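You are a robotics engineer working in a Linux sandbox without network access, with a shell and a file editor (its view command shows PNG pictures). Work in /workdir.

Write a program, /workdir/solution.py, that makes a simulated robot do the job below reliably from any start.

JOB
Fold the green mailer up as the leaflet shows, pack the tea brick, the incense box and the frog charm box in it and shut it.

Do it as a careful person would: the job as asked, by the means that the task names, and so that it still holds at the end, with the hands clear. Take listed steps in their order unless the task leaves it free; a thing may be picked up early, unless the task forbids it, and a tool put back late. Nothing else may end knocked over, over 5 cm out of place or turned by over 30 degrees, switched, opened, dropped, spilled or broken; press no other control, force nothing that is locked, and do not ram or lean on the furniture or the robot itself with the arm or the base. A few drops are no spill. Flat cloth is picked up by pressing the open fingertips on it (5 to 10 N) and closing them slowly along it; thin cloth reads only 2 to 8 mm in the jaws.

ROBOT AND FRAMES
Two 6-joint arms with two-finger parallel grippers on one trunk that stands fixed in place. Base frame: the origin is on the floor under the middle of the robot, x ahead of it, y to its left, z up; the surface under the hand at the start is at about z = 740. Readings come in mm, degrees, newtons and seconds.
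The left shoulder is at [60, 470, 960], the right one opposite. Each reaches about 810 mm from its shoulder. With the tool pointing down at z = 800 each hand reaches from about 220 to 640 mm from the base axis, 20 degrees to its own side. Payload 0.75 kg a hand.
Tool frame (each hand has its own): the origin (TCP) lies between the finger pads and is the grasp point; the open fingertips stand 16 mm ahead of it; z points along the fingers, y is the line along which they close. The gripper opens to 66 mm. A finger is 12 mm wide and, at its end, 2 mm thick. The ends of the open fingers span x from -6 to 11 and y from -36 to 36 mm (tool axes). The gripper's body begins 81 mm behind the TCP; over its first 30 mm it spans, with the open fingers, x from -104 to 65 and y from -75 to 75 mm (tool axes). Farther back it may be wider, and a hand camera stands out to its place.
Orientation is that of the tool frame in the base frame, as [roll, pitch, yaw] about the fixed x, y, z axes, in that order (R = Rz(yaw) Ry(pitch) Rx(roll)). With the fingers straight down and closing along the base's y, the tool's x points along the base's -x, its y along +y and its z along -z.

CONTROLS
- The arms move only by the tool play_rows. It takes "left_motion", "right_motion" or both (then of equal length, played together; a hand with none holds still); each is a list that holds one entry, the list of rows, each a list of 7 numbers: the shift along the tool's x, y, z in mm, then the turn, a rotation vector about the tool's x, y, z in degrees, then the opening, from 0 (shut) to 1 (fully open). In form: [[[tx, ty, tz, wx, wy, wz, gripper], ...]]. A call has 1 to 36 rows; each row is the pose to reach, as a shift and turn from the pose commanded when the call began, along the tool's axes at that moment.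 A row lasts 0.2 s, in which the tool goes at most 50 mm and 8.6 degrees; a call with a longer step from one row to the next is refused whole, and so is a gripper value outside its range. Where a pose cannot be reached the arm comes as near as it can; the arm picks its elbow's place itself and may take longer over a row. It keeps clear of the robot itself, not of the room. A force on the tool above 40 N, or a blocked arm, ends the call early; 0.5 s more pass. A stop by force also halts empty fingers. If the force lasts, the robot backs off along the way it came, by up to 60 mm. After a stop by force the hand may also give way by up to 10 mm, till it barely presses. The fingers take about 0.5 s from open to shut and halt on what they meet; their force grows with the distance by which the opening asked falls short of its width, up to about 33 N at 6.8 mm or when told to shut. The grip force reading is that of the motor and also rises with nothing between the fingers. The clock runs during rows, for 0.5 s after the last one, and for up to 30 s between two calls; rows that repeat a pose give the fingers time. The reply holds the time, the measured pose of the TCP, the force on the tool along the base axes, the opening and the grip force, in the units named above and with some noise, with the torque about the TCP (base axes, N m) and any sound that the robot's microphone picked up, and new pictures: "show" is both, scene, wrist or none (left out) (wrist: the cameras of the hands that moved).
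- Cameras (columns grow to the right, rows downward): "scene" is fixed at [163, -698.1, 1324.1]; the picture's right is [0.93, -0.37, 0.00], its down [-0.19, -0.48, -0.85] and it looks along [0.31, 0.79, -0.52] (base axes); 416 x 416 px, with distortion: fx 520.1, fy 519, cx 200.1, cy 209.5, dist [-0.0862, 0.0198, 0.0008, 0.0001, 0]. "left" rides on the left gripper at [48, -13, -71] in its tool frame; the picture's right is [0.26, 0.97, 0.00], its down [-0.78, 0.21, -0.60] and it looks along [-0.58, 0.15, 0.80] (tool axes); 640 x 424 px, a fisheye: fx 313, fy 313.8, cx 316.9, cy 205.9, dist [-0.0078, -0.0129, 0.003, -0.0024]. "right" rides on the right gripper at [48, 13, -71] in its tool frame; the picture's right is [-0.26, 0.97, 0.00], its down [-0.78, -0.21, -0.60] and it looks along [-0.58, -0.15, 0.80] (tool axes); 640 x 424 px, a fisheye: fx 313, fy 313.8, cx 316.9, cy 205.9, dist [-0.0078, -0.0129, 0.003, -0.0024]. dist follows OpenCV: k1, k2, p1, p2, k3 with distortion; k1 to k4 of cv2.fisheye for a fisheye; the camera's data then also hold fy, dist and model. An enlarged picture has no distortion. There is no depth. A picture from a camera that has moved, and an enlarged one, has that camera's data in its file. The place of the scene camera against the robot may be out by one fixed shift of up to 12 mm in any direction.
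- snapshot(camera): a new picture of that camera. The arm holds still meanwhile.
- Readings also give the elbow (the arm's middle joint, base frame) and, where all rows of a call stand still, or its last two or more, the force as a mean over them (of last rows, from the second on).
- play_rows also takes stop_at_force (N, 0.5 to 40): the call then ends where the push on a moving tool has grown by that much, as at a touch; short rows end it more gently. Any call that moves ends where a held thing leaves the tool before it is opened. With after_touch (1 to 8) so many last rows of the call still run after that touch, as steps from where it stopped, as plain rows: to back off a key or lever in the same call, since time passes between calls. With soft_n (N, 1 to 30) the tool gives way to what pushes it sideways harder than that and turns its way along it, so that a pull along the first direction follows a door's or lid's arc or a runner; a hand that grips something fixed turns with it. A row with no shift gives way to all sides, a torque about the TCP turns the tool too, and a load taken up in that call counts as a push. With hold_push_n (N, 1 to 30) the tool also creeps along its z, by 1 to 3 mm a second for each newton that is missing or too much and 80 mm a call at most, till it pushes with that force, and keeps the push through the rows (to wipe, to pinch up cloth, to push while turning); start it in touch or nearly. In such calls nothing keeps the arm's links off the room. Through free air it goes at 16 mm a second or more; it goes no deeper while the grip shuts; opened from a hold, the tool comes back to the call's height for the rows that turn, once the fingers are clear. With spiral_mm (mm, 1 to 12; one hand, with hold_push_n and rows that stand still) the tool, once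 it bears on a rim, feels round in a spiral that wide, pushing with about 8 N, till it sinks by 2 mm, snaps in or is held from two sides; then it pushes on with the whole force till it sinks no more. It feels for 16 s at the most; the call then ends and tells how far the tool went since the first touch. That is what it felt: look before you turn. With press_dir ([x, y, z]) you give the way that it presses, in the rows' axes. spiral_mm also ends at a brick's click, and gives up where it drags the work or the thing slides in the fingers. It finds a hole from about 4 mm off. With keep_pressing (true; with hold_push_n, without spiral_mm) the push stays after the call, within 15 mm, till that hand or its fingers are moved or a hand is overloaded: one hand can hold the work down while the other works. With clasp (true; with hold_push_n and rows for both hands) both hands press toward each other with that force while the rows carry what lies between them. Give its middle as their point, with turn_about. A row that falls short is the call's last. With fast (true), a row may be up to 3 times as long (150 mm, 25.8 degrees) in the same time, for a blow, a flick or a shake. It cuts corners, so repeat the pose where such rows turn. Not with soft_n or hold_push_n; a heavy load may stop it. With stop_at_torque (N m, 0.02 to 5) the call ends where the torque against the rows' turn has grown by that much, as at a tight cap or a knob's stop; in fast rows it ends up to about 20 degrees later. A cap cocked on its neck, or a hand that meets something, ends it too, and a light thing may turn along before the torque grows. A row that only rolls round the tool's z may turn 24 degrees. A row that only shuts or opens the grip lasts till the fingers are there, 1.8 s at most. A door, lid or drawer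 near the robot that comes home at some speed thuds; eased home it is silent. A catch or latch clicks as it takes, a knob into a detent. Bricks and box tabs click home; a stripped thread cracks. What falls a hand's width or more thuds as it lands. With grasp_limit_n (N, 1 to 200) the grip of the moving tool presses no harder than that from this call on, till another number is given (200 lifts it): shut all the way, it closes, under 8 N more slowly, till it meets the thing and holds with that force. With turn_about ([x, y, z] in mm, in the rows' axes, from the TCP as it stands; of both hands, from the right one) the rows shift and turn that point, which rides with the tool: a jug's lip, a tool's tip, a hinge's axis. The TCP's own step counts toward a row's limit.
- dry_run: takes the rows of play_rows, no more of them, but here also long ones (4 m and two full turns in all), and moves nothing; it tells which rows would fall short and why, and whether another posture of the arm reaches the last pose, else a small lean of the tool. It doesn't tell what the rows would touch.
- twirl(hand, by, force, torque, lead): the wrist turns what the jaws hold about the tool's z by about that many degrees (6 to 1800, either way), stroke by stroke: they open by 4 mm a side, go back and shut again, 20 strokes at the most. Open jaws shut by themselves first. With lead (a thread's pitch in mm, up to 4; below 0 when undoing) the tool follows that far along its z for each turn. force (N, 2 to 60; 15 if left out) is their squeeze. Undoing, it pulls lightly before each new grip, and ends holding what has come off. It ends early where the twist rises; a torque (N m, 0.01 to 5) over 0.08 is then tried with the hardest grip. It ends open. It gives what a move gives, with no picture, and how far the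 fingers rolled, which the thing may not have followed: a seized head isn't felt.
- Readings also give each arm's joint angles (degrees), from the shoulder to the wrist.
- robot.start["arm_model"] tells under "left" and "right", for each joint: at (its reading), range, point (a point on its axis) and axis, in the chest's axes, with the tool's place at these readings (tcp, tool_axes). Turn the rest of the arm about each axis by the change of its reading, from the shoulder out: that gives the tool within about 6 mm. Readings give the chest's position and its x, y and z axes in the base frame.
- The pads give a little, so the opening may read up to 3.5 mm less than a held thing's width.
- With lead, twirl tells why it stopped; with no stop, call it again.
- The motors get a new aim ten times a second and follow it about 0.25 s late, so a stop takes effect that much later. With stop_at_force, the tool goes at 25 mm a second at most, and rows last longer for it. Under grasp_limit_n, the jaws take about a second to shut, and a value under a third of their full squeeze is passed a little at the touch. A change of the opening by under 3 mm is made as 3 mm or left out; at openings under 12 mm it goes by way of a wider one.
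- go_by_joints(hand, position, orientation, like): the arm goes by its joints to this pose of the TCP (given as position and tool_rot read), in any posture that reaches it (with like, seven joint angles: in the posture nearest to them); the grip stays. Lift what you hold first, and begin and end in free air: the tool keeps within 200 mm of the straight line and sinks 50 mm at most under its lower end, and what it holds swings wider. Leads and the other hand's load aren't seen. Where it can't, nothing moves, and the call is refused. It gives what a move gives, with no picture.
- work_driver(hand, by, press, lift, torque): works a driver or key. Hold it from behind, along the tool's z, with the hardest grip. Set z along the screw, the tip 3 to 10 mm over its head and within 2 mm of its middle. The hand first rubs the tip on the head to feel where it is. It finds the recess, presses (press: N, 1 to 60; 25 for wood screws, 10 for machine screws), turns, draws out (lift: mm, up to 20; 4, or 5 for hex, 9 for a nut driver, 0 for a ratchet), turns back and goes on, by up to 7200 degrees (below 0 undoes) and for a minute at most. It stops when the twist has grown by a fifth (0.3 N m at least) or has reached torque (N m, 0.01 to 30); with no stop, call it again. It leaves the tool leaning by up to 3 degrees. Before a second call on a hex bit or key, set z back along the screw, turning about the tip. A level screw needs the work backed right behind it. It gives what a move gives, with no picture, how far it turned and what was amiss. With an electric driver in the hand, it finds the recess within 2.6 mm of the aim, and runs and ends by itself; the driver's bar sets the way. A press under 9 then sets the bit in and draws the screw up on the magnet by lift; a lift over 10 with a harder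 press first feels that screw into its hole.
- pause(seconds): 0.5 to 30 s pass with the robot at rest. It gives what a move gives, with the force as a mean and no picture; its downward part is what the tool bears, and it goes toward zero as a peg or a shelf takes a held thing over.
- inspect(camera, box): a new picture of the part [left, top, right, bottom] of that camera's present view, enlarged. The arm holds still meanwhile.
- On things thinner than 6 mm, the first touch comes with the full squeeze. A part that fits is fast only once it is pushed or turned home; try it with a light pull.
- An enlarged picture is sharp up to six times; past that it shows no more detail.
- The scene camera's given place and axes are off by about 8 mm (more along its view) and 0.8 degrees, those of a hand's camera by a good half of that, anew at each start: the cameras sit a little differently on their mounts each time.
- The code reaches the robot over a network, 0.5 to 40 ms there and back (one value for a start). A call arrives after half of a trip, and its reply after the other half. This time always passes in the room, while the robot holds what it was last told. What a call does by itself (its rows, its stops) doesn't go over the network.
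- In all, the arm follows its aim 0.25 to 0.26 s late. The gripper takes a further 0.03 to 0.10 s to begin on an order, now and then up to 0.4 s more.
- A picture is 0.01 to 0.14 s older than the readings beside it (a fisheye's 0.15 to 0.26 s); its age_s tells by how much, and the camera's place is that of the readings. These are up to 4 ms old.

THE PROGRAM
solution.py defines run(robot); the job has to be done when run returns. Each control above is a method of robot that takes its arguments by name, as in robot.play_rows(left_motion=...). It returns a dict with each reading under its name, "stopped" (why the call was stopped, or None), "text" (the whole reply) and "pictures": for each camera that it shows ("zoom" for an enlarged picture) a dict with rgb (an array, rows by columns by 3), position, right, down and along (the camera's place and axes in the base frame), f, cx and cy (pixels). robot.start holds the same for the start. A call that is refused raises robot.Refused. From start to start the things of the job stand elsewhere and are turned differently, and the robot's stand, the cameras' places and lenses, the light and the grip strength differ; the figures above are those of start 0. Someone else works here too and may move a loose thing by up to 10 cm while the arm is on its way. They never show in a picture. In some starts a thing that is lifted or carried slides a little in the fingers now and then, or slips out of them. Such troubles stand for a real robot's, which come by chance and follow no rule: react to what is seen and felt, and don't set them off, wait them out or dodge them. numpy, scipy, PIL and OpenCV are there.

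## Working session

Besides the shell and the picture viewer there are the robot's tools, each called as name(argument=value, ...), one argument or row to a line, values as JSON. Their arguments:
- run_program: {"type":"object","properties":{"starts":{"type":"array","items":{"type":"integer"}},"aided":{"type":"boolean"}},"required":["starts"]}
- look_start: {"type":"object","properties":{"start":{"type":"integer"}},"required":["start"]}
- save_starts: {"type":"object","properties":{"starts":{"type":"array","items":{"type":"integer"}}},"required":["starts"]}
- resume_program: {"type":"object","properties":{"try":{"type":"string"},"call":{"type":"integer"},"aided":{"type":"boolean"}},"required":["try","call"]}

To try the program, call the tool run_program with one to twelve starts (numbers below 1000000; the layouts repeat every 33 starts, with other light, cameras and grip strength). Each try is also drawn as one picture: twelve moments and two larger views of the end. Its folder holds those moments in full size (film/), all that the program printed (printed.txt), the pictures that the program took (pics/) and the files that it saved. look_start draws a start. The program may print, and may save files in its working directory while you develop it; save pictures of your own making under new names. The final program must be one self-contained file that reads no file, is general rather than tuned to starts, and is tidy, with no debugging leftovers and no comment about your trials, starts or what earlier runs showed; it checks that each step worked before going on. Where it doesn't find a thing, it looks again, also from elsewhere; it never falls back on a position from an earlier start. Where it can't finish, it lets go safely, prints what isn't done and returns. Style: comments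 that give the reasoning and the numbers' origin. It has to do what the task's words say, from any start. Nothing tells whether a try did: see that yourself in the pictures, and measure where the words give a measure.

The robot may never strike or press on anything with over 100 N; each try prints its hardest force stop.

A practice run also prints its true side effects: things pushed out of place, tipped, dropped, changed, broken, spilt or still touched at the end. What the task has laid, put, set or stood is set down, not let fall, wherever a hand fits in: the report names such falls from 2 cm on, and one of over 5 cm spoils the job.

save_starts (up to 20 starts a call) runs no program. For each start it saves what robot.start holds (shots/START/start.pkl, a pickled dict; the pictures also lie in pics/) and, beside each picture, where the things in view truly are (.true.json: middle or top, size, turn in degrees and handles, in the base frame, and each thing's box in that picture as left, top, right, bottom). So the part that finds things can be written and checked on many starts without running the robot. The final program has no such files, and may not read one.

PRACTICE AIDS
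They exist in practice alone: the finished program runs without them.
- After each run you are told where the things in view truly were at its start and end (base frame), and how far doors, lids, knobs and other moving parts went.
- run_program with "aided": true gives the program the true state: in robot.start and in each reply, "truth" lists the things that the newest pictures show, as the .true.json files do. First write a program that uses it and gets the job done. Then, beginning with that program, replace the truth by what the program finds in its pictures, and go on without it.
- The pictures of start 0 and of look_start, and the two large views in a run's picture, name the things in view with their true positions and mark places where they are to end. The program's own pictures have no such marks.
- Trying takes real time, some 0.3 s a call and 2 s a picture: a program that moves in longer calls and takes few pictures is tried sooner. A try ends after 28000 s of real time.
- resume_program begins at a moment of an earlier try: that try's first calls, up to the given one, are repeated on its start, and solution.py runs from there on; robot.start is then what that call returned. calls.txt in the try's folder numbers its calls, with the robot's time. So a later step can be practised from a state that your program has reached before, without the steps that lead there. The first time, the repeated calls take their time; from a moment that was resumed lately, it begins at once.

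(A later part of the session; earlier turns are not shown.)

```bash
cd /workdir; for d in 103_start14 103_start29; do echo == $d; grep -v 'choose\|press \[' runs/$d/trace.txt | awk '/mark make_sides/{f=1} f' | cut -c1-190; done
```

```text
== 103_start14
574 == mark make_sides t 1531.5
580 # packing the tea brick -1 stage 0 [0] m 396 -3 1 
580      aside regrip tea brick
580      carry tea brick None 0
584    dragged at 145 280 20 miss 2.1 -1.1 2.9 F 4 -0 8 gap 0.0 | m 407.0 -6.3 0.0 tea 145 279 8 -56/0 inc 204 -241 8 -15/0 fro 92 -307 8 -1/0
592      carry tea brick left 26.5
597    gripped at 147 277 5 miss 0.4 0.6 0.1 F -2 1 0 gap 45.4 | m 407.0 -6.3 0.0 tea 142 279 9 -56/0 inc 204 -241 8 -15/0 fro 92 -307 8 -1/0
598    carried at -19 270 29 miss -0.2 -0.2 -0.0 F 1 0 -1 gap 45.4 | m 407.0 -6.3 0.0 tea -22 269 33 0/1 inc 204 -241 8 -15/0 fro 92 -307 8 -1/0
602      carry tea brick left 22.6
609    gripped at -17 269 6 miss 0.6 -0.1 0.9 F -1 0 1 gap 45.4 | m 407.0 -6.3 0.0 tea -21 269 9 0/0 inc 204 -241 8 -15/0 fro 92 -307 8 -1/0
610    carried at -13 271 28 miss -1.7 0.5 -1.3 F -3 2 -0 gap 45.4 | m 407.0 -6.3 0.0 tea -17 270 30 0/0 inc 204 -241 8 -15/0 fro 92 -307 8 -1/0
612    over at 8 17 84 miss -0.3 -1.4 -1.5 F 4 -6 -1 gap 45.4 | m 407.3 -6.1 0.1 tea 7 17 88 -0/0 inc 203 -241 8 -15/0 fro 91 -307 8 -1/0
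614    down at 8 18 7 miss -0.3 0.5 -0.6 F -0 2 -1 gap 45.4 | m 407.2 -6.2 0.0 tea 6 18 12 0/0 inc 204 -241 8 -15/0 fro 92 -307 8 -1/0
624    left at -49 212 238 miss -0.3 0.4 2.3 F 2 -1 -1 gap 63.4 | m 407.0 -6.3 0.0 tea 6 18 11 0/0 inc 204 -241 8 -15/0 fro 92 -307 8 -1/0
624 # packing the tea brick 1 stage 1 [1] m 396 -3 1 
624 # making room -1 stage 0 [0] m 396 -3 1 
624      pin [ 10. -85.  70.] [ 0.   0.6 -0.8] 1.4
635    pushed at 7 -17 7 miss -0.5 -1.4 0.4 F 1 -2 -1 gap 0.0 | m 407.4 -8.0 -0.2 tea 9 44 11 -5/0 inc 204 -238 8 -15/0 fro 93 -305 8 -1/0
648 # making room 1 stage 0 [1] m 396 -5 0 
648      pin [ 10. -85.  70.] [ 0.   0.6 -0.8] 1.4
659    pushed at 20 -19 21 miss 7.5 -2.8 14.3 F 2 -1 4 gap 0.0 | m 407.4 -4.2 -1.7 tea 5 -16 11 39/0 inc 211 -237 8 -13/0 fro 101 -306 8 1/0
672 # making room 1 stage 0 [2] m 397 -5 1 lid=-1 T+=93 I+=86
672 # packing the incense box 1 stage 0 [0] m 397 -5 1 
672      aside regrip incense box
672      carry incense box None 0
676    dragged at 142 -255 18 miss 2.0 -0.1 1.8 F 4 1 8 gap 0.0 | m 407.0 -2.9 -2.0 tea 2 -12 11 39/0 inc 152 -255 8 -13/0 fro 103 -307 8 1/0
684      carry incense box right 18.2
690    gripped at 144 -257 5 miss -0.1 -0.1 0.0 F -1 0 0 gap 35.2 | m 407.0 -2.9 -2.0 tea 2 -12 11 39/0 inc 151 -255 8 -12/0 fro 103 -307 8 1/0
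691    carried at -10 -270 27 miss 0.8 -0.4 -2.2 F 3 1 -1 gap 35.2 | m 407.0 -2.9 -2.0 tea 2 -12 11 39/0 inc -4 -275 31 2/0 fro 103 -307 8 1/0
695      carry incense box right 22.6
702    gripped at -10 -268 6 miss 0.4 1.1 1.3 F -1 -0 -0 gap 35.2 | m 407.0 -2.9 -2.0 tea 2 -12 11 39/0 inc -5 -273 8 3/0 fro 103 -307 8 1/0
703    carried at -12 -270 27 miss -0.8 0.5 -1.7 F 0 1 -2 gap 35.2 | m 407.0 -2.9 -2.0 tea 2 -12 11 39/0 inc -6 -274 29 3/0 fro 103 -307 8 1/0
706    over at 8 -23 84 miss -0.2 -0.5 -1.3 F 2 2 -1 gap 35.2 | m 407.3 -2.7 -2.0 tea 2 -12 11 39/0 inc 4 -24 87 1/0 fro 102 -307 8 1/0
708    down at 11 -20 21 miss 3.0 2.9 13.3 F -1 -2 7 gap 35.2 | m 408.8 -0.6 -1.9 tea 3 -12 11 39/0 inc 3 -22 28 1/0 fro 100 -309 8 1/0
718    left at -40 -206 240 miss 0.5 0.5 1.9 F -0 -0 -1 gap 64.2 | m 408.7 -1.0 -1.7 tea 3 -12 11 39/0 inc 3 -23 28 1/0 fro 100 -309 8 1/0
718 # packing the incense box 1 stage 1 [1] m 396 0 -1 
718 # making room 1 stage 0 [0] m 396 0 -1 
718 TROUBLE Trouble('no place to hold the mailer') ['<lambda>:1746', 'push_aside:1598', 'prepare:1015']
726 # making room 1 stage 0 [1] m 397 2 -1 
726      pin [ 10. -85.  70.] [ 0.   0.7 -0.7] 1.8
737    pushed at 12 -28 21 miss 6.9 -1.7 14.3 F 0 3 4 gap 0.0 | m 409.7 1.3 -1.3 tea 6 -35 11 45/0 inc 9 -49 28 8/0 fro 96 -312 8 0/0
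750 # making room 1 stage 1 [2] m 398 4 -1 
750 # packing the frog charm box 1 stage 0 [0] m 398 4 -1 
750      carry frog charm box right 24.9
756    gripped at 102 -312 6 miss 0.0 -0.0 0.9 F 1 1 0 gap 43.2 | m 410.0 2.3 -1.2 tea 4 -32 11 45/0 inc 7 -47 28 9/0 fro 96 -311 9 1/0
757    carried at -11 -270 27 miss 0.2 0.4 -2.0 F 1 1 -2 gap 43.2 | m 409.9 2.1 -1.2 tea 4 -32 11 45/0 inc 7 -47 28 9/0 fro -17 -270 30 0/0
759    over at 8 -30 86 miss 0.3 -0.9 0.9 F -1 -1 -1 gap 43.2 | m 409.7 2.1 -1.1 tea 4 -32 11 45/0 inc 7 -47 28 9/0 fro 5 -29 90 0/0
761    down at 11 -27 38 miss 3.3 2.5 12.7 F -0 -1 8 gap 43.2 | m 410.2 3.1 -1.3 tea 4 -32 11 45/0 inc 8 -46 28 8/0 fro 6 -27 44 0/0
770    left at -47 -210 240 miss -0.7 0.6 1.9 F 0 1 0 gap 65.2 | m 410.0 3.0 -1.2 tea 5 -32 11 45/0 inc 8 -47 28 8/0 fro 5 -20 40 8/37
770 # packing the frog charm box 1 stage 1 [1] m 399 5 -1 
770 == mark pack t 2163.0
772 # folding the tuck flap 1 stage 0 [0] m 399 6 -1 
777    front held at -55 201 237 miss 1.0 -0.1 1.6 F 1 -0 -0 gap 66.0 | oF 0 1 18 | m 408.7 2.1 -1.1 0.0 
780    pinched at 53 46 197 miss 0.3 -0.1 -1.6 F -1 0 -3 gap 1.8 | oF -2 1 18 | m 408.7 2.1 -1.1 0.0 tuck=4
782    rolled at 24 48 157 miss 0.4 2.2 2.8 F -4 5 2 gap 1.8 | oF -1 -1 19 | m 409.2 2.1 -1.3 0.0 lid=3 tuck=107
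793 # folding the tuck flap 1 stage 1 [1] m 399 -1 1 lid=-1 tuck=56 W-=-0
793 == mark tuck t 2221.7
793 # folding the wings 1 stage 0 [0] m 399 -1 1 
798    front held at -50 209 237 miss 0.7 -0.5 1.0 F 0 -1 0 gap 66.0 | oF 1 3 14 | m 408.3 -3.9 1.1 0.0 
802    wing at 49 44 118 miss -0.6 1.9 -2.8 F -2 2 -1 gap 9.8 | oF 1 1 16 | m 408.3 -3.9 1.1 0.0 W+=169
812 # folding the wings 1 stage 1 [1] m 397 -1 2 W+=93
812 # folding the wings -1 stage 0 [0] m 397 -1 2 
817    front held at -52 203 239 miss 0.1 -0.2 1.0 F -0 -1 0 gap 63.6 | oF -3 0 19 | m 408.7 -5.3 0.6 5.0 front=85 back=85 lid=18 W+=119
821    wing at 51 43 121 miss 1.4 1.5 0.2 F 2 0 -3 gap 8.8 | oF -2 -3 21 | m 408.4 -4.4 -0.9 4.0 W-=172
837 # folding the wings -1 stage 1 [1] m 405 0 -4 front=89 back=89 lid=6 W+=83 W-=94
837 == mark wings t 2330.8
837 # shutting the lid 1 stage 0 [0] m 405 0 -4 
837      pin [ 10. -85.  70.] [ 0.   0.7 -0.7] 10.2
846    carried at 4 -29 122 miss 9.4 1.1 8.8 F 7 -3 4 gap 35.9 | oF 2 4 18 | m 415.3 -1.7 -4.0 0.0 back=91 lid=25 tuck=131
847 ! ['stopped in row 7 (left hand): the held thing left the tool; the commanded pose is now the measured one']
850    entered at -22 -29 88 miss 1.7 1.4 -3.7 F 1 -1 -0 gap 31.8 | oF -2 -1 21 | m 414.7 -1.7 -3.9 0.0 lid=66 tuck=126 W+=88
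852    down at -41 -27 83 miss 7.1 3.5 5.0 F -2 6 9 gap 66.0 | oF -1 -3 22 | m 414.7 -1.7 -3.9 0.0 lid=78 tuck=100
854    pressed at -41 -26 82 miss 7.3 3.6 4.0 F -0 3 20 gap 65.8 | oF 0 -3 20 | m 414.7 -1.7 -3.9 0.0 
869 # shutting the lid 1 stage 1 [1] m 403 2 -3 lid=75 tuck=102
869 == mark close_lid t 2405.2
== 103_start29
569 == mark make_sides t 1547.1
575 # packing the tea brick -1 stage 0 [0] m 408 -3 -2 
575      aside regrip tea brick
575      carry tea brick left 27.4
580    gripped at 111 259 5 miss -0.1 0.5 -0.3 F 1 0 -0 gap 45.9 | m 409.7 1.0 -1.5 tea 114 255 9 -42/0 inc -105 -323 8 -88/0 fro 137 -342 8 -54/0
581    carried at -19 271 29 miss 0.4 0.5 -0.2 F 2 -2 -2 gap 45.9 | m 409.7 1.0 -1.5 tea -15 269 33 -0/0 inc -105 -323 8 -88/0 fro 137 -342 8 -54/0
585      carry tea brick left 23.7
592    gripped at -9 268 8 miss 1.9 -1.0 2.8 F 0 -1 1 gap 45.9 | m 409.7 1.0 -1.5 tea -14 267 9 1/0 inc -105 -323 8 -88/0 fro 137 -342 8 -54/0
593    carried at -11 270 27 miss 0.3 0.0 -1.8 F 2 -1 -1 gap 45.9 | m 409.7 1.0 -1.5 tea -15 269 28 1/0 inc -105 -323 8 -88/0 fro 137 -342 8 -54/0
595    over at 8 19 84 miss 0.2 0.7 -1.0 F -1 3 -1 gap 45.9 | m 409.8 0.9 -1.3 tea 5 18 85 0/1 inc -107 -322 8 -89/0 fro 136 -343 8 -55/0
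597    down at 9 19 10 miss 1.0 0.5 2.4 F -2 3 -1 gap 45.5 | m 410.2 0.2 -1.2 tea 4 19 12 0/0 inc -107 -322 8 -89/0 fro 135 -342 8 -55/0
607    left at -51 208 243 miss -0.8 0.5 1.2 F 3 0 1 gap 65.5 | m 410.0 0.3 -1.2 tea 6 19 11 0/0 inc -107 -322 8 -89/0 fro 135 -342 8 -55/0
607 # packing the tea brick 1 stage 1 [1] m 408 -3 -2 tuck=5
607 # making room -1 stage 0 [0] m 408 -3 -2 
607      pin [ 10. -85.  70.] [ 0.   0.6 -0.8] 1.4
619    pushed at 7 -15 7 miss -0.8 0.8 -0.2 F -1 1 -1 gap 0.0 | m 410.6 -0.6 -1.7 tea 8 42 11 -2/0 inc -105 -322 8 -88/0 fro 137 -340 8 -54/0
632 # making room 1 stage 0 [1] m 409 -4 -2 
632      pin [ 10. -85.  70.] [ 0.   0.6 -0.8] 1.4
641    pushed at 19 -17 22 miss 9.1 -1.2 15.2 F 1 3 7 gap 0.0 | m 410.7 4.3 -1.8 tea 12 -6 11 1/0 inc -105 -327 8 -88/0 fro 138 -345 8 -54/0
652 # making room 1 stage 0 [2] m 409 -4 -1 lid=-2
652 # packing the incense box 1 stage 0 [0] m 409 -4 -1 
652      carry incense box right 27.3
657    gripped at -108 -325 6 miss -0.1 0.4 0.8 F 2 1 2 gap 35.1 | m 410.7 4.3 -1.7 tea 9 -5 11 1/0 inc -103 -328 8 -88/0 fro 138 -345 8 -54/0
659    carried at -11 -271 29 miss -0.4 -0.6 0.2 F -2 -2 -2 gap 35.1 | m 410.7 4.3 -1.7 tea 9 -5 11 1/0 inc -11 -275 31 -0/0 fro 138 -345 8 -54/0
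661    over at 8 -25 85 miss 0.4 -1.9 0.4 F -2 -3 -2 gap 35.1 | m 410.7 4.3 -1.8 tea 9 -5 11 1/0 inc 6 -24 86 -0/1 fro 138 -345 8 -54/0
663    down at 10 -19 22 miss 2.1 3.8 14.0 F -4 -4 6 gap 35.1 | m 411.8 6.2 -1.9 tea 10 -5 11 1/0 inc 7 -21 28 -0/0 fro 138 -347 8 -54/0
672    left at -53 -216 225 miss -0.3 -0.9 1.6 F 0 -0 -0 gap 65.9 | m 412.0 7.0 -2.0 tea 10 -5 11 1/0 inc 7 -23 28 -0/0 fro 138 -347 8 -54/0
672 # packing the incense box 1 stage 1 [1] m 409 0 -2 
672 # making room 1 stage 0 [0] m 409 0 -2 
672 TROUBLE Trouble('no place to hold the mailer') ['<lambda>:1746', 'push_aside:1598', 'prepare:1015']
680 # making room 1 stage 0 [1] m 411 3 -2 
680 TROUBLE Trouble('no place to hold the mailer') ['<lambda>:1746', 'push_aside:1598', 'prepare:1015']
688 # making room 1 stage 0 [2] m 411 3 -2 
688 # packing the frog charm box 1 stage 0 [0] m 411 3 -2 
688      carry frog charm box right 26.2
693    gripped at 142 -352 7 miss 1.8 -1.2 2.4 F -2 -1 -0 gap 43.3 | m 412.0 6.9 -2.0 tea 10 -5 11 1/0 inc 7 -23 28 -0/0 fro 142 -346 9 -54/0
694    carried at -10 -270 28 miss 0.6 -0.3 -0.9 F 1 0 -1 gap 43.3 | m 412.0 7.0 -2.0 tea 10 -5 11 1/0 inc 7 -23 28 -0/0 fro -14 -271 29 -0/0
696    over at 9 -14 87 miss 0.6 0.3 1.5 F -2 -4 -1 gap 43.3 | m 412.3 7.1 -2.2 tea 10 -5 11 1/0 inc 7 -23 28 0/0 fro 5 -14 86 0/0
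698    down at 11 -11 38 miss 3.3 3.7 12.7 F 0 1 7 gap 43.3 | m 413.8 10.1 -2.0 tea 10 -5 11 1/0 inc 7 -22 28 1/1 fro 6 -14 45 -0/1
707    left at -53 -219 225 miss -0.7 -0.8 0.9 F 0 1 -0 gap 65.1 | m 414.0 10.0 -2.0 tea 10 -5 11 1/0 inc 7 -21 28 1/0 fro 5 -15 44 -0/0
707 # packing the frog charm box 1 stage 1 [1] m 411 3 -2 
707 == mark pack t 1988.0
709 # folding the tuck flap 1 stage 0 [0] m 413 6 -2 
709 # sliding the mailer into place 1 stage 0 [0] m 413 6 -2 
709      slide [ 0. 85. 71.] [ 0.2 -0.2 -1. ]
710      slide [  0. -85.  71.] [ 0.2  0.2 -1. ]
714    slid at -20 78 71 miss -0.3 -0.1 0.1 F 7 -0 14 gap 0.0 | oF 3 0 10 | m 397.0 4.3 0.5 0.0 
719 # sliding the mailer into place 1 stage 1 [1] m 395 0 0 
722    front held at -31 204 240 miss 0.1 -1.0 -1.0 F 1 -0 -1 gap 65.9 | oF -2 -2 23 | m 400.7 4.3 -1.3 0.0 T-=95 I-=84
725    pinched at 49 45 200 miss -1.1 -0.6 0.8 F -1 -0 -2 gap 1.9 | oF -2 -0 22 | m 400.7 4.3 -1.3 0.0 lid=0
727    rolled at 20 46 156 miss -1.1 -0.1 2.2 F -5 4 2 gap 1.9 | oF -1 -1 21 | m 401.0 4.3 -1.4 0.0 tuck=109
735 # folding the tuck flap 1 stage 1 [1] m 399 -3 -1 tuck=57
735 == mark tuck t 2052.2
735 # folding the wings 1 stage 0 [0] m 399 -3 -1 
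738    front held at -39 208 241 miss 1.1 0.6 -0.8 F 0 -0 -0 gap 65.9 | oF 5 7 10 | m 401.3 -0.7 -0.8 0.0 
742    wing at 48 42 118 miss -1.3 -0.3 -3.1 F -2 1 -0 gap 9.2 | oF 2 5 11 | m 400.3 -2.2 -1.0 0.0 lid=-2 W+=170
750 # folding the wings 1 stage 1 [1] m 399 -6 -1 W+=94
750 # folding the wings -1 stage 0 [0] m 399 -6 -1 
755    front held at -45 207 223 miss 0.4 -0.9 -0.6 F 1 1 -0 gap 65.9 | oF -2 -3 14 | m 399.4 -4.1 -0.2 0.0 W+=116
759    wing at 49 42 119 miss 0.5 0.1 -1.5 F 1 -0 -0 gap 7.8 | oF -1 -2 15 | m 399.4 -4.2 -0.3 0.0 W-=172
769 # folding the wings -1 stage 1 [1] m 414 -3 -10 W+=90 W-=95
769 == mark wings t 2151.0
769 # shutting the lid 1 stage 0 [0] m 414 -3 -10 
769 # sliding the mailer into place 1 stage 0 [0] m 414 -3 -10 
769      slide [ 0. 85. 71.] [ 0.2 -0.4 -0.9]
772      slide [  0. -85.  71.] [ 0.2  0.4 -0.9]
776    slid at -29 87 71 miss 3.5 3.1 0.2 F 7 3 15 gap 0.0 | oF 2 -4 11 | m 400.0 5.0 -2.7 0.0 
784 # sliding the mailer into place 1 stage 1 [1] m 399 1 -3 
784      pin [ 10. -85.  70.] [ 0.   0.7 -0.7] 10.1
792    carried at -13 -10 103 miss 0.2 0.2 -4.5 F 2 -4 2 gap 37.4 | oF 1 1 21 | m 400.6 6.1 -2.2 0.0 lid=50 tuck=126
793    entered at -25 -9 81 miss 3.6 1.4 -4.2 F 7 -7 1 gap 35.5 | oF 2 -0 21 | m 400.6 6.1 -2.2 0.0 lid=73 tuck=121
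795    down at -40 -9 87 miss 10.0 0.8 13.8 F 3 3 13 gap 65.9 | oF -0 -1 21 | m 400.7 5.7 -2.3 0.0 lid=75 tuck=128
797    pressed at -40 -9 85 miss 9.7 1.0 12.5 F 4 2 21 gap 65.9 | oF -0 -0 20 | m 400.7 5.7 -2.3 0.0 tuck=131
810 # shutting the lid 1 stage 1 [1] m 399 2 -2 back=91 lid=73 tuck=103
810 == mark close_lid t 2252.6
```

```bash
cd /workdir/src; cat h_shut.py i_pack.py
```

```text
    # -- The lid

    def fold_tuck(self, top):
        """Pinches the tuck flap from the side and rolls it over. A mere push would bend the lid's crease instead."""
        arm, first, rest = self.own, self.fold('tuck'), set_after(top)

        def stroke(look, slant):
            def at(angle, grip=0.):
                pose = Pose((TUCK + 33, 46, CARD / 2), rz(-slant) @ upright(look, 0, 90), grip)
                return self.riding('tuck', pose, {'tuck': angle})
            enter, leave = at(first, .5), at(rest, .5)
            return ([enter.moved(-55 * enter.axes[:, 2]), enter, at(first), at(first)], [at(a) for a in steps(first, top, 5)],
                    [*(at(a) for a in steps(top, rest, 8)), leave, leave, leave.moved(-55 * leave.axes[:, 2])])
        strokes = {(look, 0, slant): stroke(look, slant) for look in (0, 180) for slant in (10, 20, 30)}
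        enter, roll, leave = self.ranked(arm, strokes, ['tuck'])[0]
        tuck = [self.shaped({'tuck': a}).cloud([name for name in PANELS if name != 'tuck']) for a in (60, 90, top)]
        self.hold_front(np.vstack([self.sweep(arm, enter + roll + leave), *tuck]), 22, 18)
        self.approach(arm, enter + roll + leave)
        self.go(arm, *enter, speed=10)
        self.peek('pinched')
        self.go(arm, *roll)
        self.peek('rolled')
        self.go(arm, *leave, speed=10)
        self.expect({'tuck': rest})
        self.let_go(self.other)

    def fold_wing(self, top):
        """One finger takes the wing round till it nearly lies on the lid, while the other backs the lid."""
        arm, wing = self.own, ('wing', 1)
        first = self.fold(wing) - 15

        def stroke(look, lean):
            poses = []
            for angle in [first, *steps(first, top, 6)]:
                point = self.spot(wing, vec(LID + 52, WING + np.interp(angle, (40, 120), (46, 36)), -.5), {wing: angle})
                behind = self.spot('lid', vec(LID + 52, 0, -np.interp(angle, (90, 130), (12, .5))))[0]
                axes = rz(np.interp(angle, (0, 80), (-25, 0))) @ upright(look, 0, lean)
                poses.append(finger_at(point, axes, X, np.clip((behind - point[0]) / 66, 0, 1)))
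            leave = poses[:-int((top - 65) / 6):-2]
            return [poses[0].moved(-50 * poses[0].axes[:, 2]), *poses], leave + [leave[-1].moved(vec(0, 45, 30))]
        strokes = {(look, 0, lean): stroke(look, lean) for look in (90, -90) for lean in (50, 60, 70)}
        push, leave = self.ranked(arm, strokes, ['lid', wing])[0]
        self.hold_front(self.sweep(arm, push + leave), 26, 18)
        self.approach(arm, push + leave)
        self.go(arm, *push, speed=10)
        self.peek('wing')
        self.go(arm, *leave)
        self.expect({wing: set_after(top)})
        self.let_go(self.other)

    def shut(self):
        """One finger bends the tuck flap in while the other pushes the lid down."""
        arm, lid, first = self.own, self.fold('lid'), self.fold('tuck') - 15

        def stroke(look, aside, y):
            def wedge(lid, tuck):
                shape, lean = {'lid': lid, 'tuck': tuck}, np.interp(lid, (0, 50, 72), (0, -18, -25))
                point = self.spot('tuck', vec(TUCK + np.interp(lid, (50, 72), (34, 22)), y, -.5), shape)
                normal, on_lid = self.placed('lid', shape)[0][:, 2], self.spot('lid', vec(TUCK, y, -.5), shape)
                gap = (on_lid - point) @ normal / (ry(lean)[:, 0] @ normal) + np.interp(tuck, (60, 100), (15, 0))
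                push = -UP * np.interp(tuck, (first + 15, first + 40), (0, 2.5))
                return finger_at(point, ry(lean) @ upright(look, 0, aside), X, np.clip(gap / 66, 0, 1), push)
            poses = [wedge(lid, tuck) for tuck in [first, *steps(first, 118, 6)]]
            poses += [wedge(angle, np.interp(angle, (50, 72), (118, 106))) for angle in steps(lid, 72, 3)]
            last = poses[-1]
            on_lid = self.placed('lid', {'lid': 72})
            point = on_lid[0].T @ (last.at + last.axes[:, 1] * np.sign(last.axes[0, 1]) * 33 * last.grip - on_lid[1])
            press = [finger_at(self.spot('lid', point, {'lid': angle}), ry(np.interp(angle, (72, 78), (-25, 3))) @ upright(look, 0, aside),
                               -X, np.interp(angle, (72, 75, 80), (last.grip, last.grip + .05, 1)), -5 * UP) for angle in steps(72, 90, 1.5)]
            return [poses[0].moved(-50 * poses[0].axes[:, 2]), *poses], press
        strokes = {(look, 0, aside, y): stroke(look, aside, y) for look in (90, -90) for aside in (10, 20, 30) for y in (-30, -10)}
        carry, press = self.prepare(strokes, [FAR_RIM], [{'lid': a, 'tuck': 115} for a in (30, 60, 90)], ['lid', 'tuck', 'front'])
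        self.go(arm, *carry[:-8], speed=10)
        self.peek('carried')
        self.go(arm, *carry[-8:], speed=10)
        self.peek('entered')
        self.go(arm, *press, speed=8)
        self.peek('down')
        for force in (12, 20):
            self.go(arm, *[press[-1].moved(push=-force * UP)] * 2)
        self.peek('pressed')
        self.expect({'lid': 90, 'tuck': 90})
        self.hands_off()

    # -- The three small boxes

    LEAN = 13  # of the hand in the mailer: its camera then misses the lid, and its fingers the front wall, by 5 mm
    LEANS = (LEAN, 0, 26)  # on the open table

    def holding(self, at, yaw, lean=LEAN, grip=0.):
        """The hand on an item whose underside's middle is `at`. It holds it 4 mm behind the middle, 5 mm up."""
        return Pose(at + rz(yaw) @ vec(4, 0, 5), rz(yaw) @ upright(180, -lean), grip)

    def local(self, item):
        return self.frame.T @ (item.at - self.mailer.origin), item.yaw - self.mailer.yaw

    def carries(self, item, to, yaws, leans):
        """The best way to take the item to a place, at one of the yaws: room, arm, and poses from above the item
        to above the place. It is carried low, so that it cannot fall far."""
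        at, yaw = self.local(item)
        cloud, best, low = self.standing([item.name]), (0, None, None), 24 * UP
        for arm, lean, first in itertools.product(self.arms.values(), leans, (yaw, yaw + 180)):
            grasp = self.holding(at, first, lean, (item.size[1] + 20) / 66)
            enter = [grasp.moved(80 * UP), grasp, grasp]
            room = min(self.clearance(arm, enter, cloud), 30) - abs(lean - self.LEAN) / 6
            room += np.clip(clutter_distance(hand_points(*self.to_base(grasp), 1)) / 20, -4, 0)
            if room <= max(best[0], 13):
                continue
            for last, order in itertools.product(yaws, (1, 3, 1 / 3)):
                short = wrap(last - first)
                for spin in (short, short - 360 * np.sign(short)):
                    way = [self.holding(at + k * (to - at) + low, first + k ** order * spin, lean, item.size[1] / 66)
                           for k in np.linspace(0, 1, 13 + int(abs(spin) / 8))]
                    if room - abs(spin) / 90 > best[0]:
                        score = min(room, self.clearance(arm, enter + way, cloud)) - abs(spin) / 90
                        best = max(best, (score, arm, enter + way), key=lambda option: option[0])
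        return best

    def drag(self, item):
        """Draws an item that lies too far off for a grip nearer, with a fingertip on its top."""
        at, _ = self.local(item)
        arm = self.arms[1 if item.at[1] > 0 else -1]
        cloud = np.vstack([self.mailer.cloud(), *(points for name, points in self.things.items() if name != item.name)])
        around = KDTree(cloud[cloud[:, 2] < TABLE + 25, :2])

        def merit(step):
            room = min(around.query((item.cloud() + k * step)[:, :2])[0].min() for k in (.3, .65, 1))
            return 5 * min(room, 14) - norm((item.at + step - (450, 300 * arm.sign, TABLE)))
        step = self.frame.T @ max((length * rz(way)[:, 0] for way in range(90, 271, 15) for length in (35, 65)), key=merit)
        top, back = at + item.size[2] * UP, self.frame.T @ (arm.shoulder - item.at)

        def stroke(look, lean):
            pose = Pose(top, rz(atan2(back[1], back[0])) @ upright(look, lean))
            return [pose.moved(50 * UP), pose.moved(10 * UP), pose], [pose.moved(step), pose.moved(step + 50 * UP)]
        strokes = {(look, lean): stroke(look, lean) for look in range(0, 360, 45) for lean in (15, 25, 35, 45, 55)}
        down, away = self.ranked(arm, strokes, [item.name])[0]
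        self.approach(arm, down + away)
        self.go(arm, down[1])
        self.go(arm, down[2], down[2].moved(push=-7 * UP), speed=2)
        self.go(arm, away[0].moved(push=-7 * UP + step / 35), speed=6)
        self.peek_arm(arm, 'dragged')
        self.lift_off(arm, 50 * UP)
        item.at = item.at + self.frame @ step
        self.things[item.name] = item.cloud()
        self.find_items()

    def pick(self, item, to, yaws, leans):
        """Takes the item up and carries it to just above a place; returns the arm that holds it."""
        for _ in range(6):
            room, arm, poses = self.carries(item, to, yaws, leans)
            self.report('carry', item.name, arm and arm.name, room)
            if room < 13:
                self.drag(item)
                continue
            self.stand_back(self.arms[-arm.sign])
            self.approach(arm, poses)
            was = item.at, item.yaw
            self.look_at(item, arm)
            if norm(item.at - was[0]) < 2 and abs(wrap(2 * (item.yaw - was[1]))) < 6:
                break
        else:
            raise Trouble(f'the {item.name} cannot be gripped')
        grasp = poses[1]
        self.go(arm, grasp.moved(20 * UP))
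        self.go(arm, grasp, speed=5)
        self.go(arm, *[grasp.moved(grip=0)] * 6, grasp_limit_n=8)
        self.peek_arm(arm, 'gripped')
        if abs(arm.gap - item.size[1]) > 6:
            raise Trouble(f'the {item.name} is not in the jaws')
        arm.load = item
        del self.things[item.name]
        self.go(arm, *(pose.moved(grip=0) for pose in poses[3:]), slips=False)
        self.peek_arm(arm, 'carried')
        return arm

    def release(self, arm, spare):
        """Opens the jaws by so many mm and goes up."""
        item, pose = arm.load, self.aim(arm).moved(grip=min((arm.gap + spare) / 66, 1))
        arm.load, heading = None, atan2(*(self.frame @ pose.axes[:, 1])[1::-1]) - 90
        item.at, item.yaw = self.mailer.origin + self.frame @ (pose.at * (1, 1, 0)) - 4 * rz(heading)[:, 0], heading
        self.go(arm, pose, pose, grasp_limit_n=200)
        self.go(arm, pose.moved(20 * UP), pose.moved(85 * UP), speed=8)
        self.things[item.name] = item.cloud()

    def move(self, item, to, yaw):
        arm = self.pick(item, to, (yaw, yaw + 180), self.LEANS)
        self.go(arm, self.aim(arm).moved(-24 * UP), speed=4, slips=False)
        self.release(arm, 18)
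        self.look_at(item, arm)

    def needed_room(self, slant):
        """Points of the table that the blank will pass over, or on which the fingers will work."""
        now, slant = vec(self.mailer.x, self.mailer.y, self.mailer.yaw), vec(*slant)
        square, shares = vec(*SQUARE_PLACE), np.linspace(0, 1, 9)
        clouds = [Mailer(*now + k * (slant - now)).cloud() for k in shares]
        clouds += [Mailer(*slant + k * (square - slant), {'back': 90}).cloud() for k in shares]
        clouds.append(block_points(vec(-145, -50, 0), vec(305, 50, 1)) @ rz(slant[2]).T + (*slant[:2], TABLE))
        clouds.append(block_points(vec(-60, -370, 0), vec(40, 370, 1)) + (*square[:2], TABLE))
        cloud = np.vstack(clouds)
        return KDTree(cloud[cloud[:, 2] < TABLE + 25, :2])

    def is_in_the_way(self, item, needed):
        return needed.query(item.cloud()[:, :2])[0].min() < 9

    def free_places(self, item, needed):
        """Places (point, yaw) on the item's side of the work where it is out of the way, the best first."""
        others = KDTree(np.vstack([points for name, points in self.things.items() if name != item.name])[:, :2])
        moved, options = Item(item.name, *item.size), []
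        for x, y, moved.yaw in itertools.product(range(290, 571, 10), range(-320, 341, 10), range(0, 180, 45)):
            # Behind the left end of the work stands a tall cover, which the hand has to miss.
            if y * item.at[1] > 0 and abs(y) > 150 and (x < 420 or -320 < y < 260):
                moved.at = vec(x, y, TABLE)
                points = moved.cloud()[:, :2]
                room = min(needed.query(points)[0].min(), others.query(points)[0].min() - 10,
                           points[:, 0].min() - TABLE_EDGE + 8, 610 - points[:, 0].max(), 28)
                if room > 13:
                    options.append((room - norm(moved.at - item.at) / 40, moved.at, moved.yaw))
        return [option[1:] for option in sorted(options, key=lambda option: -option[0])]

    def set_aside(self, item, needed):
        self.hands_off()
        self.face(1)
        for at, yaw in self.free_places(item, needed)[:60:6]:
            to, yaw = self.frame.T @ (at - self.mailer.origin), yaw - self.mailer.yaw
            if self.carries(item, to, (yaw, yaw + 180), self.LEANS)[0] > 13:
                self.report('aside', item.name, at, yaw + self.mailer.yaw)
                return self.move(item, to, yaw)
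        self.drag(item)

    def put_in(self, item, y, height):
        """Sets the item down in the mailer, its long side along x."""
        self.hands_off()
        self.face(1)
        side = 1 if item.at[1] > 0 else -1
        beside = vec(-15, 270 * side, 0)
        if self.carries(item, beside, [0], [self.LEAN])[0] < 16:
            self.report('aside', 'regrip', item.name)
            self.move(item, beside, 0)  # to be gripped anew, the way that the mailer takes it
        arm = self.pick(item, beside, [0], [self.LEAN])
        self.locate()
        place = self.holding(vec(4, y, CARD + height), 0)
        self.go(arm, self.holding(vec(-15, 170 * side, 40), 0), self.holding(vec(-15, 150 * side, 84), 0),
                self.holding(vec(-5, y, 84), 0), self.holding(vec(4, y, 80), 0), slips=False)
        self.peek_arm(arm, 'over')
        self.go(arm, place.moved(22 * UP), speed=10, slips=False)
        self.go(arm, place, speed=4)
        self.peek_arm(arm, 'down')
        self.release(arm, 3.5 if height else 5)
        self.look_inside(item)
        self.peek_arm(arm, 'left')

    def push_aside(self, item):
        """The fingers are 27 mm thick at the rim, so they can set a thing down only near the middle. The shut jaws,
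        leaning away from it, then push it toward the other hand's side, but leave 12 mm there for the lid's wing."""
        arm, (at, _) = self.own, self.local(item)
        axes, half = turn(-15 * X) @ upright(180, -self.LEAN), item.size[1] / 2
        first = Pose((at[0] + 2, at[1] + half + 11, CARD + 4), axes)
        last = Pose((at[0] + 2, 2 * half + 5.5 - 67.5, CARD + 4), axes)
        back = last.moved(6 * Y)
        down, push, away = self.prepare({(0, 0): [[first.moved(85 * UP), first.moved(25 * UP)], [first, last],
                                                  [back, back.moved(25 * UP), back.moved(85 * UP)]]}, [FAR_RIM], force=14)
        self.go(arm, down[1])
        self.go(arm, *push, speed=4)
        self.peek_arm(arm, 'pushed')
        self.go(arm, *away, speed=8)
        self.hands_off()
        item.at = self.mailer.origin + self.frame @ vec(at[0], half - 67.5, CARD)
        self.look_inside(item)
```

```bash
cd /workdir; for s in 4 5 21 0 17 27; do echo == $s; grep -v 'choose\|press \[' runs/103_start$s/trace.txt | awk '/mark make_sides/{f=1} f' | grep 'pushed\|left at\|TROUBLE\|!\|  down at' | sed 's/ gap.*| m/ |/' | cut -c1-150; done; echo; for s in 4 5 21 0 14 17 27 29; do echo $s $(grep -c . runs/103_start$s/trace.txt) $(grep 'TROUBLE\|!' runs/103_start$s/trace.txt | grep -v 'click\|held thing' | cut -c1-120); done
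```

```text
== 4
602    down at 8 18 9 miss -0.1 -0.1 0.8 F -3 4 -2 | 403.2 3.8 -1.2 tea 6 19 13 0/0 inc 194 -298 8 77/0 fro 109 -341 8 2/0
611    left at -23 211 253 miss 0.4 0.6 -0.1 F -2 -0 -2 | 403.0 3.7 -1.2 tea 8 20 12 0/0 inc 195 -298 8 77/0 fro 109 -340 8 2/0
620    pushed at 10 -15 6 miss 0.1 0.6 -0.8 F 0 -1 -1 | 404.2 3.0 -1.2 tea 10 42 11 -4/0 inc 193 -297 8 77/0 fro 108 -340 8 2/0
640    pushed at 18 -17 22 miss 5.7 -0.7 14.6 F -3 7 6 | 406.3 2.1 -2.2 tea 5 -9 11 28/0 inc 196 -293 8 78/0 fro 111 -337 8 3/0
684    down at 11 -20 22 miss 2.9 2.9 13.5 F -2 -4 4 | 407.6 4.2 -2.2 tea 4 -6 11 28/0 inc 5 -21 28 -1/1 fro 111 -339 8 3/0
693    left at -42 -211 227 miss 0.0 0.4 0.3 F -1 1 0 | 407.3 4.0 -2.2 tea 4 -5 11 28/0 inc 5 -22 28 -1/0 fro 111 -339 8 3/0
693 TROUBLE Trouble('no place to hold the mailer') ['<lambda>:1746', 'push_aside:1598', 'prepare:1015']
701 TROUBLE Trouble('no place to hold the mailer') ['<lambda>:1746', 'push_aside:1598', 'prepare:1015']
720    down at 11 -15 38 miss 3.1 1.9 12.7 F -4 -5 7 | 408.4 5.8 -2.2 tea 4 -5 11 28/0 inc 5 -21 28 -1/0 fro 5 -16 44 -1/0
729    left at -45 -213 229 miss -1.7 0.1 1.6 F 0 -0 -0 | 408.3 5.7 -2.2 tea 4 -5 11 28/0 inc 5 -23 28 -2/0 fro 4 -16 44 -2/0
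805    down at -47 -7 73 miss 1.1 3.3 -5.9 F 2 -2 1 | 398.1 6.6 0.7 0.0 lid=90 tuck=89
== 5
565    down at 7 19 9 miss -0.7 0.5 1.2 F -2 3 -0 | 406.0 -2.0 -2.0 tea 4 19 12 0/0 inc 120 -244 8 47/0 fro -103 -271 8 25/0
574    left at -57 207 229 miss 0.6 -0.2 0.9 F 1 0 -0 | 406.0 -2.0 -2.0 tea 4 19 11 -0/0 inc 119 -244 8 47/0 fro -104 -271 8 25/0
585    pushed at 6 -14 6 miss -0.1 1.5 -0.6 F -0 3 0 | 406.2 -2.8 -1.9 tea 7 40 12 -5/0 inc 119 -243 8 47/0 fro -104 -270 8 25/0
607    pushed at 18 -17 22 miss 8.2 -1.1 15.3 F 2 3 7 | 404.7 3.0 -3.2 tea 10 -12 11 3/0 inc 126 -246 8 48/0 fro -97 -278 8 26/0
640    down at 11 -20 21 miss 2.9 2.5 12.9 F 1 -0 4 | 406.8 5.6 -3.1 tea 9 -9 11 3/0 inc 6 -22 28 0/0 fro -99 -280 8 26/0
649    left at -28 -215 237 miss -0.6 -0.5 1.6 F -0 -0 0 | 407.0 6.0 -3.2 tea 9 -10 11 3/0 inc 5 -24 28 1/0 fro -98 -281 8 26/0
649 TROUBLE Trouble('no place to hold the mailer') ['<lambda>:1746', 'push_aside:1598', 'prepare:1015']
657 TROUBLE Trouble('no place to hold the mailer') ['<lambda>:1746', 'push_aside:1598', 'prepare:1015']
675    down at 11 -16 37 miss 2.7 0.8 11.7 F -3 -4 6 | 407.2 6.0 -3.2 tea 8 -10 11 3/0 inc 6 -23 28 1/0 fro -0 -15 44 0/0
684    left at -30 -218 237 miss -0.7 -0.4 1.6 F 0 -1 -0 | 407.0 6.0 -3.2 tea 9 -10 11 3/0 inc 6 -23 28 1/0 fro -0 -16 44 0/0
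752    down at -47 -27 72 miss 1.5 2.9 -6.6 F 3 -2 1 | 403.7 -1.8 -5.0 0.0 lid=92 tuck=88
== 21
563    down at 7 19 7 miss -1.3 0.9 -1.2 F -3 5 -1 | 400.8 0.4 0.7 tea 4 18 12 0/0 inc -115 -288 8 -90/0 fro 97 -288 8 -45/0
572    left at -43 206 226 miss 0.3 -0.7 -0.6 F 1 -1 -0 | 401.0 0.3 0.7 tea 4 18 11 0/0 inc -116 -288 8 -90/0 fro 96 -288 8 -45/0
581    pushed at 6 -16 7 miss -0.0 -0.2 -0.0 F 3 -2 -0 | 400.8 -0.8 0.7 tea 9 45 11 -5/0 inc -115 -287 8 -90/0 fro 97 -286 8 -45/0
603    pushed at 11 -15 5 miss 0.0 1.4 -2.0 F -0 3 -0 | 401.4 5.4 0.3 tea 9 28 11 -3/0 inc -114 -294 8 -89/0 fro 98 -292 8 -44/0
627    down at 8 -23 11 miss 0.1 0.2 3.4 F -3 -4 -0 | 401.4 5.6 0.3 tea 9 27 11 -3/0 inc 8 -20 13 -0/0 fro 98 -292 8 -44/0
636    left at -59 -214 220 miss -1.0 -0.8 -0.6 F 0 0 -0 | 401.7 6.7 0.3 tea 8 29 11 -3/0 inc 9 -21 11 -0/0 fro 98 -293 8 -44/0
636 TROUBLE Trouble('no place to hold the mailer') ['<lambda>:1746', 'push_aside:1598', 'prepare:1015']
644 TROUBLE Trouble('no place to hold the mailer') ['<lambda>:1746', 'push_aside:1598', 'prepare:1015']
662    down at 8 3 26 miss 0.4 -0.2 0.7 F -0 -0 -0 | 401.6 6.6 0.3 tea 9 29 11 -3/0 inc 9 -21 11 -0/0 fro 6 5 30 1/0
671    left at -58 -215 223 miss -0.0 -0.4 1.6 F 0 -0 0 | 401.7 6.7 0.3 tea 8 29 11 -3/0 inc 9 -21 11 -0/0 fro 6 6 28 1/0
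743 ! ['stopped in row 10 (left hand): the held thing left the tool; the commanded pose is now the measured one']
748    down at -48 -28 71 miss 1.9 1.8 -1.2 F -1 3 5 | 410.4 1.1 2.3 0.0 back=91 lid=92 tuck=88
== 0
555    down at 9 18 11 miss 0.6 0.4 2.9 F -4 5 1 | 402.8 -2.0 -3.2 tea 3 18 14 0/0 inc 129 -287 8 -41/0 fro 168 -202 8 29/0
564    left at -48 206 242 miss 2.0 -0.3 0.0 F 4 -1 -1 | 403.0 -2.0 -3.2 tea 3 18 11 0/0 inc 128 -287 8 -41/0 fro 168 -202 8 29/0
575    pushed at 6 -16 8 miss 0.2 0.2 1.2 F -1 2 -0 | 404.0 -5.0 -3.3 tea 7 42 11 -5/0 inc 127 -284 8 -41/0 fro 167 -199 8 29/0
597    pushed at 10 -15 8 miss 1.8 1.1 1.0 F 3 -4 -0 | 404.0 0.8 -3.9 tea 4 35 11 3/0 inc 131 -288 8 -40/0 fro 169 -203 8 30/0
618    down at 8 -24 10 miss -0.1 -0.9 2.1 F -1 -1 0 | 404.4 1.8 -4.1 tea 3 35 11 3/0 inc 3 -23 11 0/0 fro 170 -203 8 30/0
627    left at -35 -215 226 miss 0.4 -1.7 1.6 F -0 -1 -1 | 404.3 2.0 -4.2 tea 3 34 11 3/0 inc 3 -23 11 0/0 fro 170 -203 8 30/0
636    pushed at 5 -25 7 miss -0.3 0.8 -0.1 F -2 2 0 | 405.2 4.0 -3.8 tea 4 34 11 3/0 inc 6 -47 11 4/0 fro 168 -206 8 30/0
647 TROUBLE Trouble('no place to hold the mailer') ['<lambda>:1746', 'push_aside:1598', 'prepare:1015']
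688    down at 7 -7 26 miss -0.6 -0.6 1.3 F -0 -0 -1 | 405.4 4.8 -3.7 tea 3 34 11 3/0 inc 6 -47 11 4/0 fro 6 -5 29 -0/0
697    left at -37 -216 224 miss 0.6 0.2 -0.6 F 1 -0 -1 | 405.3 5.0 -3.7 tea 3 34 11 3/0 inc 6 -47 11 4/0 fro 7 -5 21 3/28
755 TROUBLE Trouble('the blank lies out of reach') ['<lambda>:1662', 'slide:1051']
755 TROUBLE Trouble('the blank lies out of reach') ['<lambda>:1662', 'slide:1051']
755 TROUBLE Trouble('the blank lies out of reach') ['<lambda>:1662', 'slide:1051']
755 TROUBLE Trouble('the blank lies out of reach') ['<lambda>:1662', 'slide:1051']
755 TROUBLE Trouble('the blank lies out of reach') ['<lambda>:1662', 'slide:1051']
765    down at -47 -26 73 miss 0.9 4.1 -6.6 F -1 2 2 | 415.2 -0.3 -11.1 0.0 lid=92 tuck=88
== 17
539    down at 9 20 8 miss 0.7 1.7 -0.1 F -2 4 -1 | 397.8 2.2 1.9 tea 3 21 12 0/0 inc -120 -317 8 89/0 fro 139 -296 8 12/0
548    left at -34 207 228 miss 0.6 0.5 -0.4 F 0 0 -0 | 398.0 2.0 2.0 tea 3 21 11 0/0 inc -121 -317 8 89/0 fro 139 -296 8 12/0
557    pushed at 4 -16 8 miss -0.6 -0.1 0.5 F -0 -0 -1 | 398.2 1.4 1.9 tea 6 42 12 -5/0 inc -121 -317 8 89/0 fro 139 -295 8 12/0
577    pushed at 17 -18 22 miss 8.8 -1.9 14.7 F -1 3 7 | 397.3 7.1 1.1 tea 9 -13 11 5/0 inc -115 -324 8 90/0 fro 144 -299 8 13/0
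598    down at 11 -20 22 miss 3.1 2.8 13.8 F -4 -6 6 | 398.6 9.4 0.9 tea 7 -10 11 5/0 inc 7 -22 28 0/0 fro 144 -301 8 13/0
607    left at -50 -214 225 miss -0.5 -0.5 3.2 F -0 0 0 | 399.0 11.3 0.7 tea 7 -9 11 4/0 inc 6 -25 28 1/0 fro 144 -302 8 13/0
607 TROUBLE Trouble('no place to hold the mailer') ['<lambda>:1746', 'push_aside:1598', 'prepare:1015']
615 TROUBLE Trouble('no place to hold the mailer') ['<lambda>:1746', 'push_aside:1598', 'prepare:1015']
634    down at 10 -16 38 miss 2.2 2.3 13.2 F -3 -2 9 | 399.6 12.4 0.9 tea 7 -9 11 5/0 inc 7 -25 28 1/0 fro 6 -15 44 0/0
643    left at -51 -218 224 miss -0.2 0.6 2.5 F 0 -1 -0 | 400.3 13.3 1.0 tea 8 -8 11 5/0 inc 6 -25 28 1/0 fro 5 -17 44 1/0
700 ! ['stopped in row 10 (left hand): the held thing left the tool; the commanded pose is now the measured one']
705    down at -48 -7 71 miss 1.8 3.2 -1.8 F 1 2 6 | 398.2 8.5 -0.8 0.0 lid=92 tuck=88
== 27
533    down at 9 20 9 miss 0.9 1.6 0.8 F -2 4 -2 | 400.8 2.0 3.2 tea 6 18 12 1/0 inc -41 -419 8 77/0 fro 53 -337 8 54/0
542    left at -27 210 235 miss -0.9 0.3 0.0 F -1 1 -1 | 401.0 2.0 3.2 tea 6 18 11 1/0 inc -41 -419 8 77/0 fro 53 -337 8 54/0
551    pushed at 9 -15 6 miss 0.8 0.6 -1.1 F 3 -2 -1 | 401.4 0.6 2.9 tea 10 41 12 -3/0 inc -39 -418 8 77/0 fro 55 -335 8 54/0
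571    pushed at 17 -19 21 miss 5.0 -3.4 14.4 F -1 5 7 | 402.9 0.5 2.8 tea 5 -14 11 31/0 inc -39 -418 8 77/0 fro 54 -335 8 54/0
592    down at 11 -20 21 miss 2.8 2.8 12.7 F -5 -8 3 | 404.6 3.6 2.9 tea 3 -10 11 31/0 inc 7 -23 28 0/0 fro 51 -338 8 54/0
601    left at -50 -209 234 miss 0.2 -0.0 0.4 F 1 -0 -1 | 404.7 3.7 2.9 tea 3 -10 11 31/0 inc 7 -23 28 1/0 fro 51 -338 8 54/0
601 TROUBLE Trouble('no place to hold the mailer') ['<lambda>:1746', 'push_aside:1598', 'prepare:1015']
609 TROUBLE Trouble('no place to hold the mailer') ['<lambda>:1746', 'push_aside:1598', 'prepare:1015']
627    down at 12 -18 35 miss 3.6 1.6 10.1 F -2 -2 6 | 405.6 5.3 2.9 tea 3 -9 11 31/0 inc 8 -23 28 1/0 fro 10 -19 44 0/0
636    left at -52 -212 235 miss 0.6 -0.5 1.6 F 1 -0 -0 | 405.7 5.0 2.9 tea 3 -9 11 31/0 inc 8 -22 28 1/0 fro 10 -20 44 1/0
707 ! ['stopped in row 10 (left hand): the held thing left the tool; the commanded pose is now the measured one']
712    down at -47 -6 71 miss 2.7 3.6 -3.2 F -0 3 4 | 397.8 -1.9 0.1 0.0 lid=92 tuck=88

4 270 693 TROUBLE Trouble('no place to hold the mailer') ['<lambda>:1746', 'push_aside:1598', 'prepare:1015'] 701 TROUBLE Trouble('no place to hold the mailer') ['<lambda>:1746', 'push_aside:1598', 'prepare:1015']
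5 262 65 TROUBLE Trouble('the incense box is not in the jaws') ['<lambda>:1689', 'set_aside:1565', 'move:1524', 'pick:1507'] 649 TROUBLE Trouble('no place to hold the mailer') ['<lambda>:1746', 'push_aside:1598', 'prepare:1015'] 657 TROUBLE Trouble('no place to hold the mailer') ['<lambda>:1746', 'push_aside:1598', 'prepare:1015']
21 261 636 TROUBLE Trouble('no place to hold the mailer') ['<lambda>:1746', 'push_aside:1598', 'prepare:1015'] 644 TROUBLE Trouble('no place to hold the mailer') ['<lambda>:1746', 'push_aside:1598', 'prepare:1015']
0 273 647 TROUBLE Trouble('no place to hold the mailer') ['<lambda>:1746', 'push_aside:1598', 'prepare:1015'] 755 TROUBLE Trouble('the blank lies out of reach') ['<lambda>:1662', 'slide:1051'] 755 TROUBLE Trouble('the blank lies out of reach') ['<lambda>:1662', 'slide:1051'] 755 TROUBLE Trouble('the blank lies out of reach') ['<lambda>:1662', 'slide:1051'] 755 TROUBLE Trouble('the blank lies out of reach') ['<lambda>:1662', 'slide:1051'] 755 TROUBLE Trouble('the blank lies out of reach') ['<lambda>:1662', 'slide:1051']
14 273 54 TROUBLE Trouble('the frog charm box is not in the jaws') ['<lambda>:1689', 'set_aside:1565', 'move:1524', 'pick:1507' 718 TROUBLE Trouble('no place to hold the mailer') ['<lambda>:1746', 'push_aside:1598', 'prepare:1015']
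17 252 607 TROUBLE Trouble('no place to hold the mailer') ['<lambda>:1746', 'push_aside:1598', 'prepare:1015'] 615 TROUBLE Trouble('no place to hold the mailer') ['<lambda>:1746', 'push_aside:1598', 'prepare:1015']
27 254 601 TROUBLE Trouble('no place to hold the mailer') ['<lambda>:1746', 'push_aside:1598', 'prepare:1015'] 609 TROUBLE Trouble('no place to hold the mailer') ['<lambda>:1746', 'push_aside:1598', 'prepare:1015']
29 273 271 ! ['stopped in row 36 (right hand): the force on the tool passed its limit at 40 N (the readings are from after the 273 TROUBLE Trouble('a move was cut short: stopped in row 36 (right hand): the force on the tool passed its limit at 40 672 TROUBLE Trouble('no place to hold the mailer') ['<lambda>:1746', 'push_aside:1598', 'prepare:1015'] 680 TROUBLE Trouble('no place to hold the mailer') ['<lambda>:1746', 'push_aside:1598', 'prepare:1015']
```

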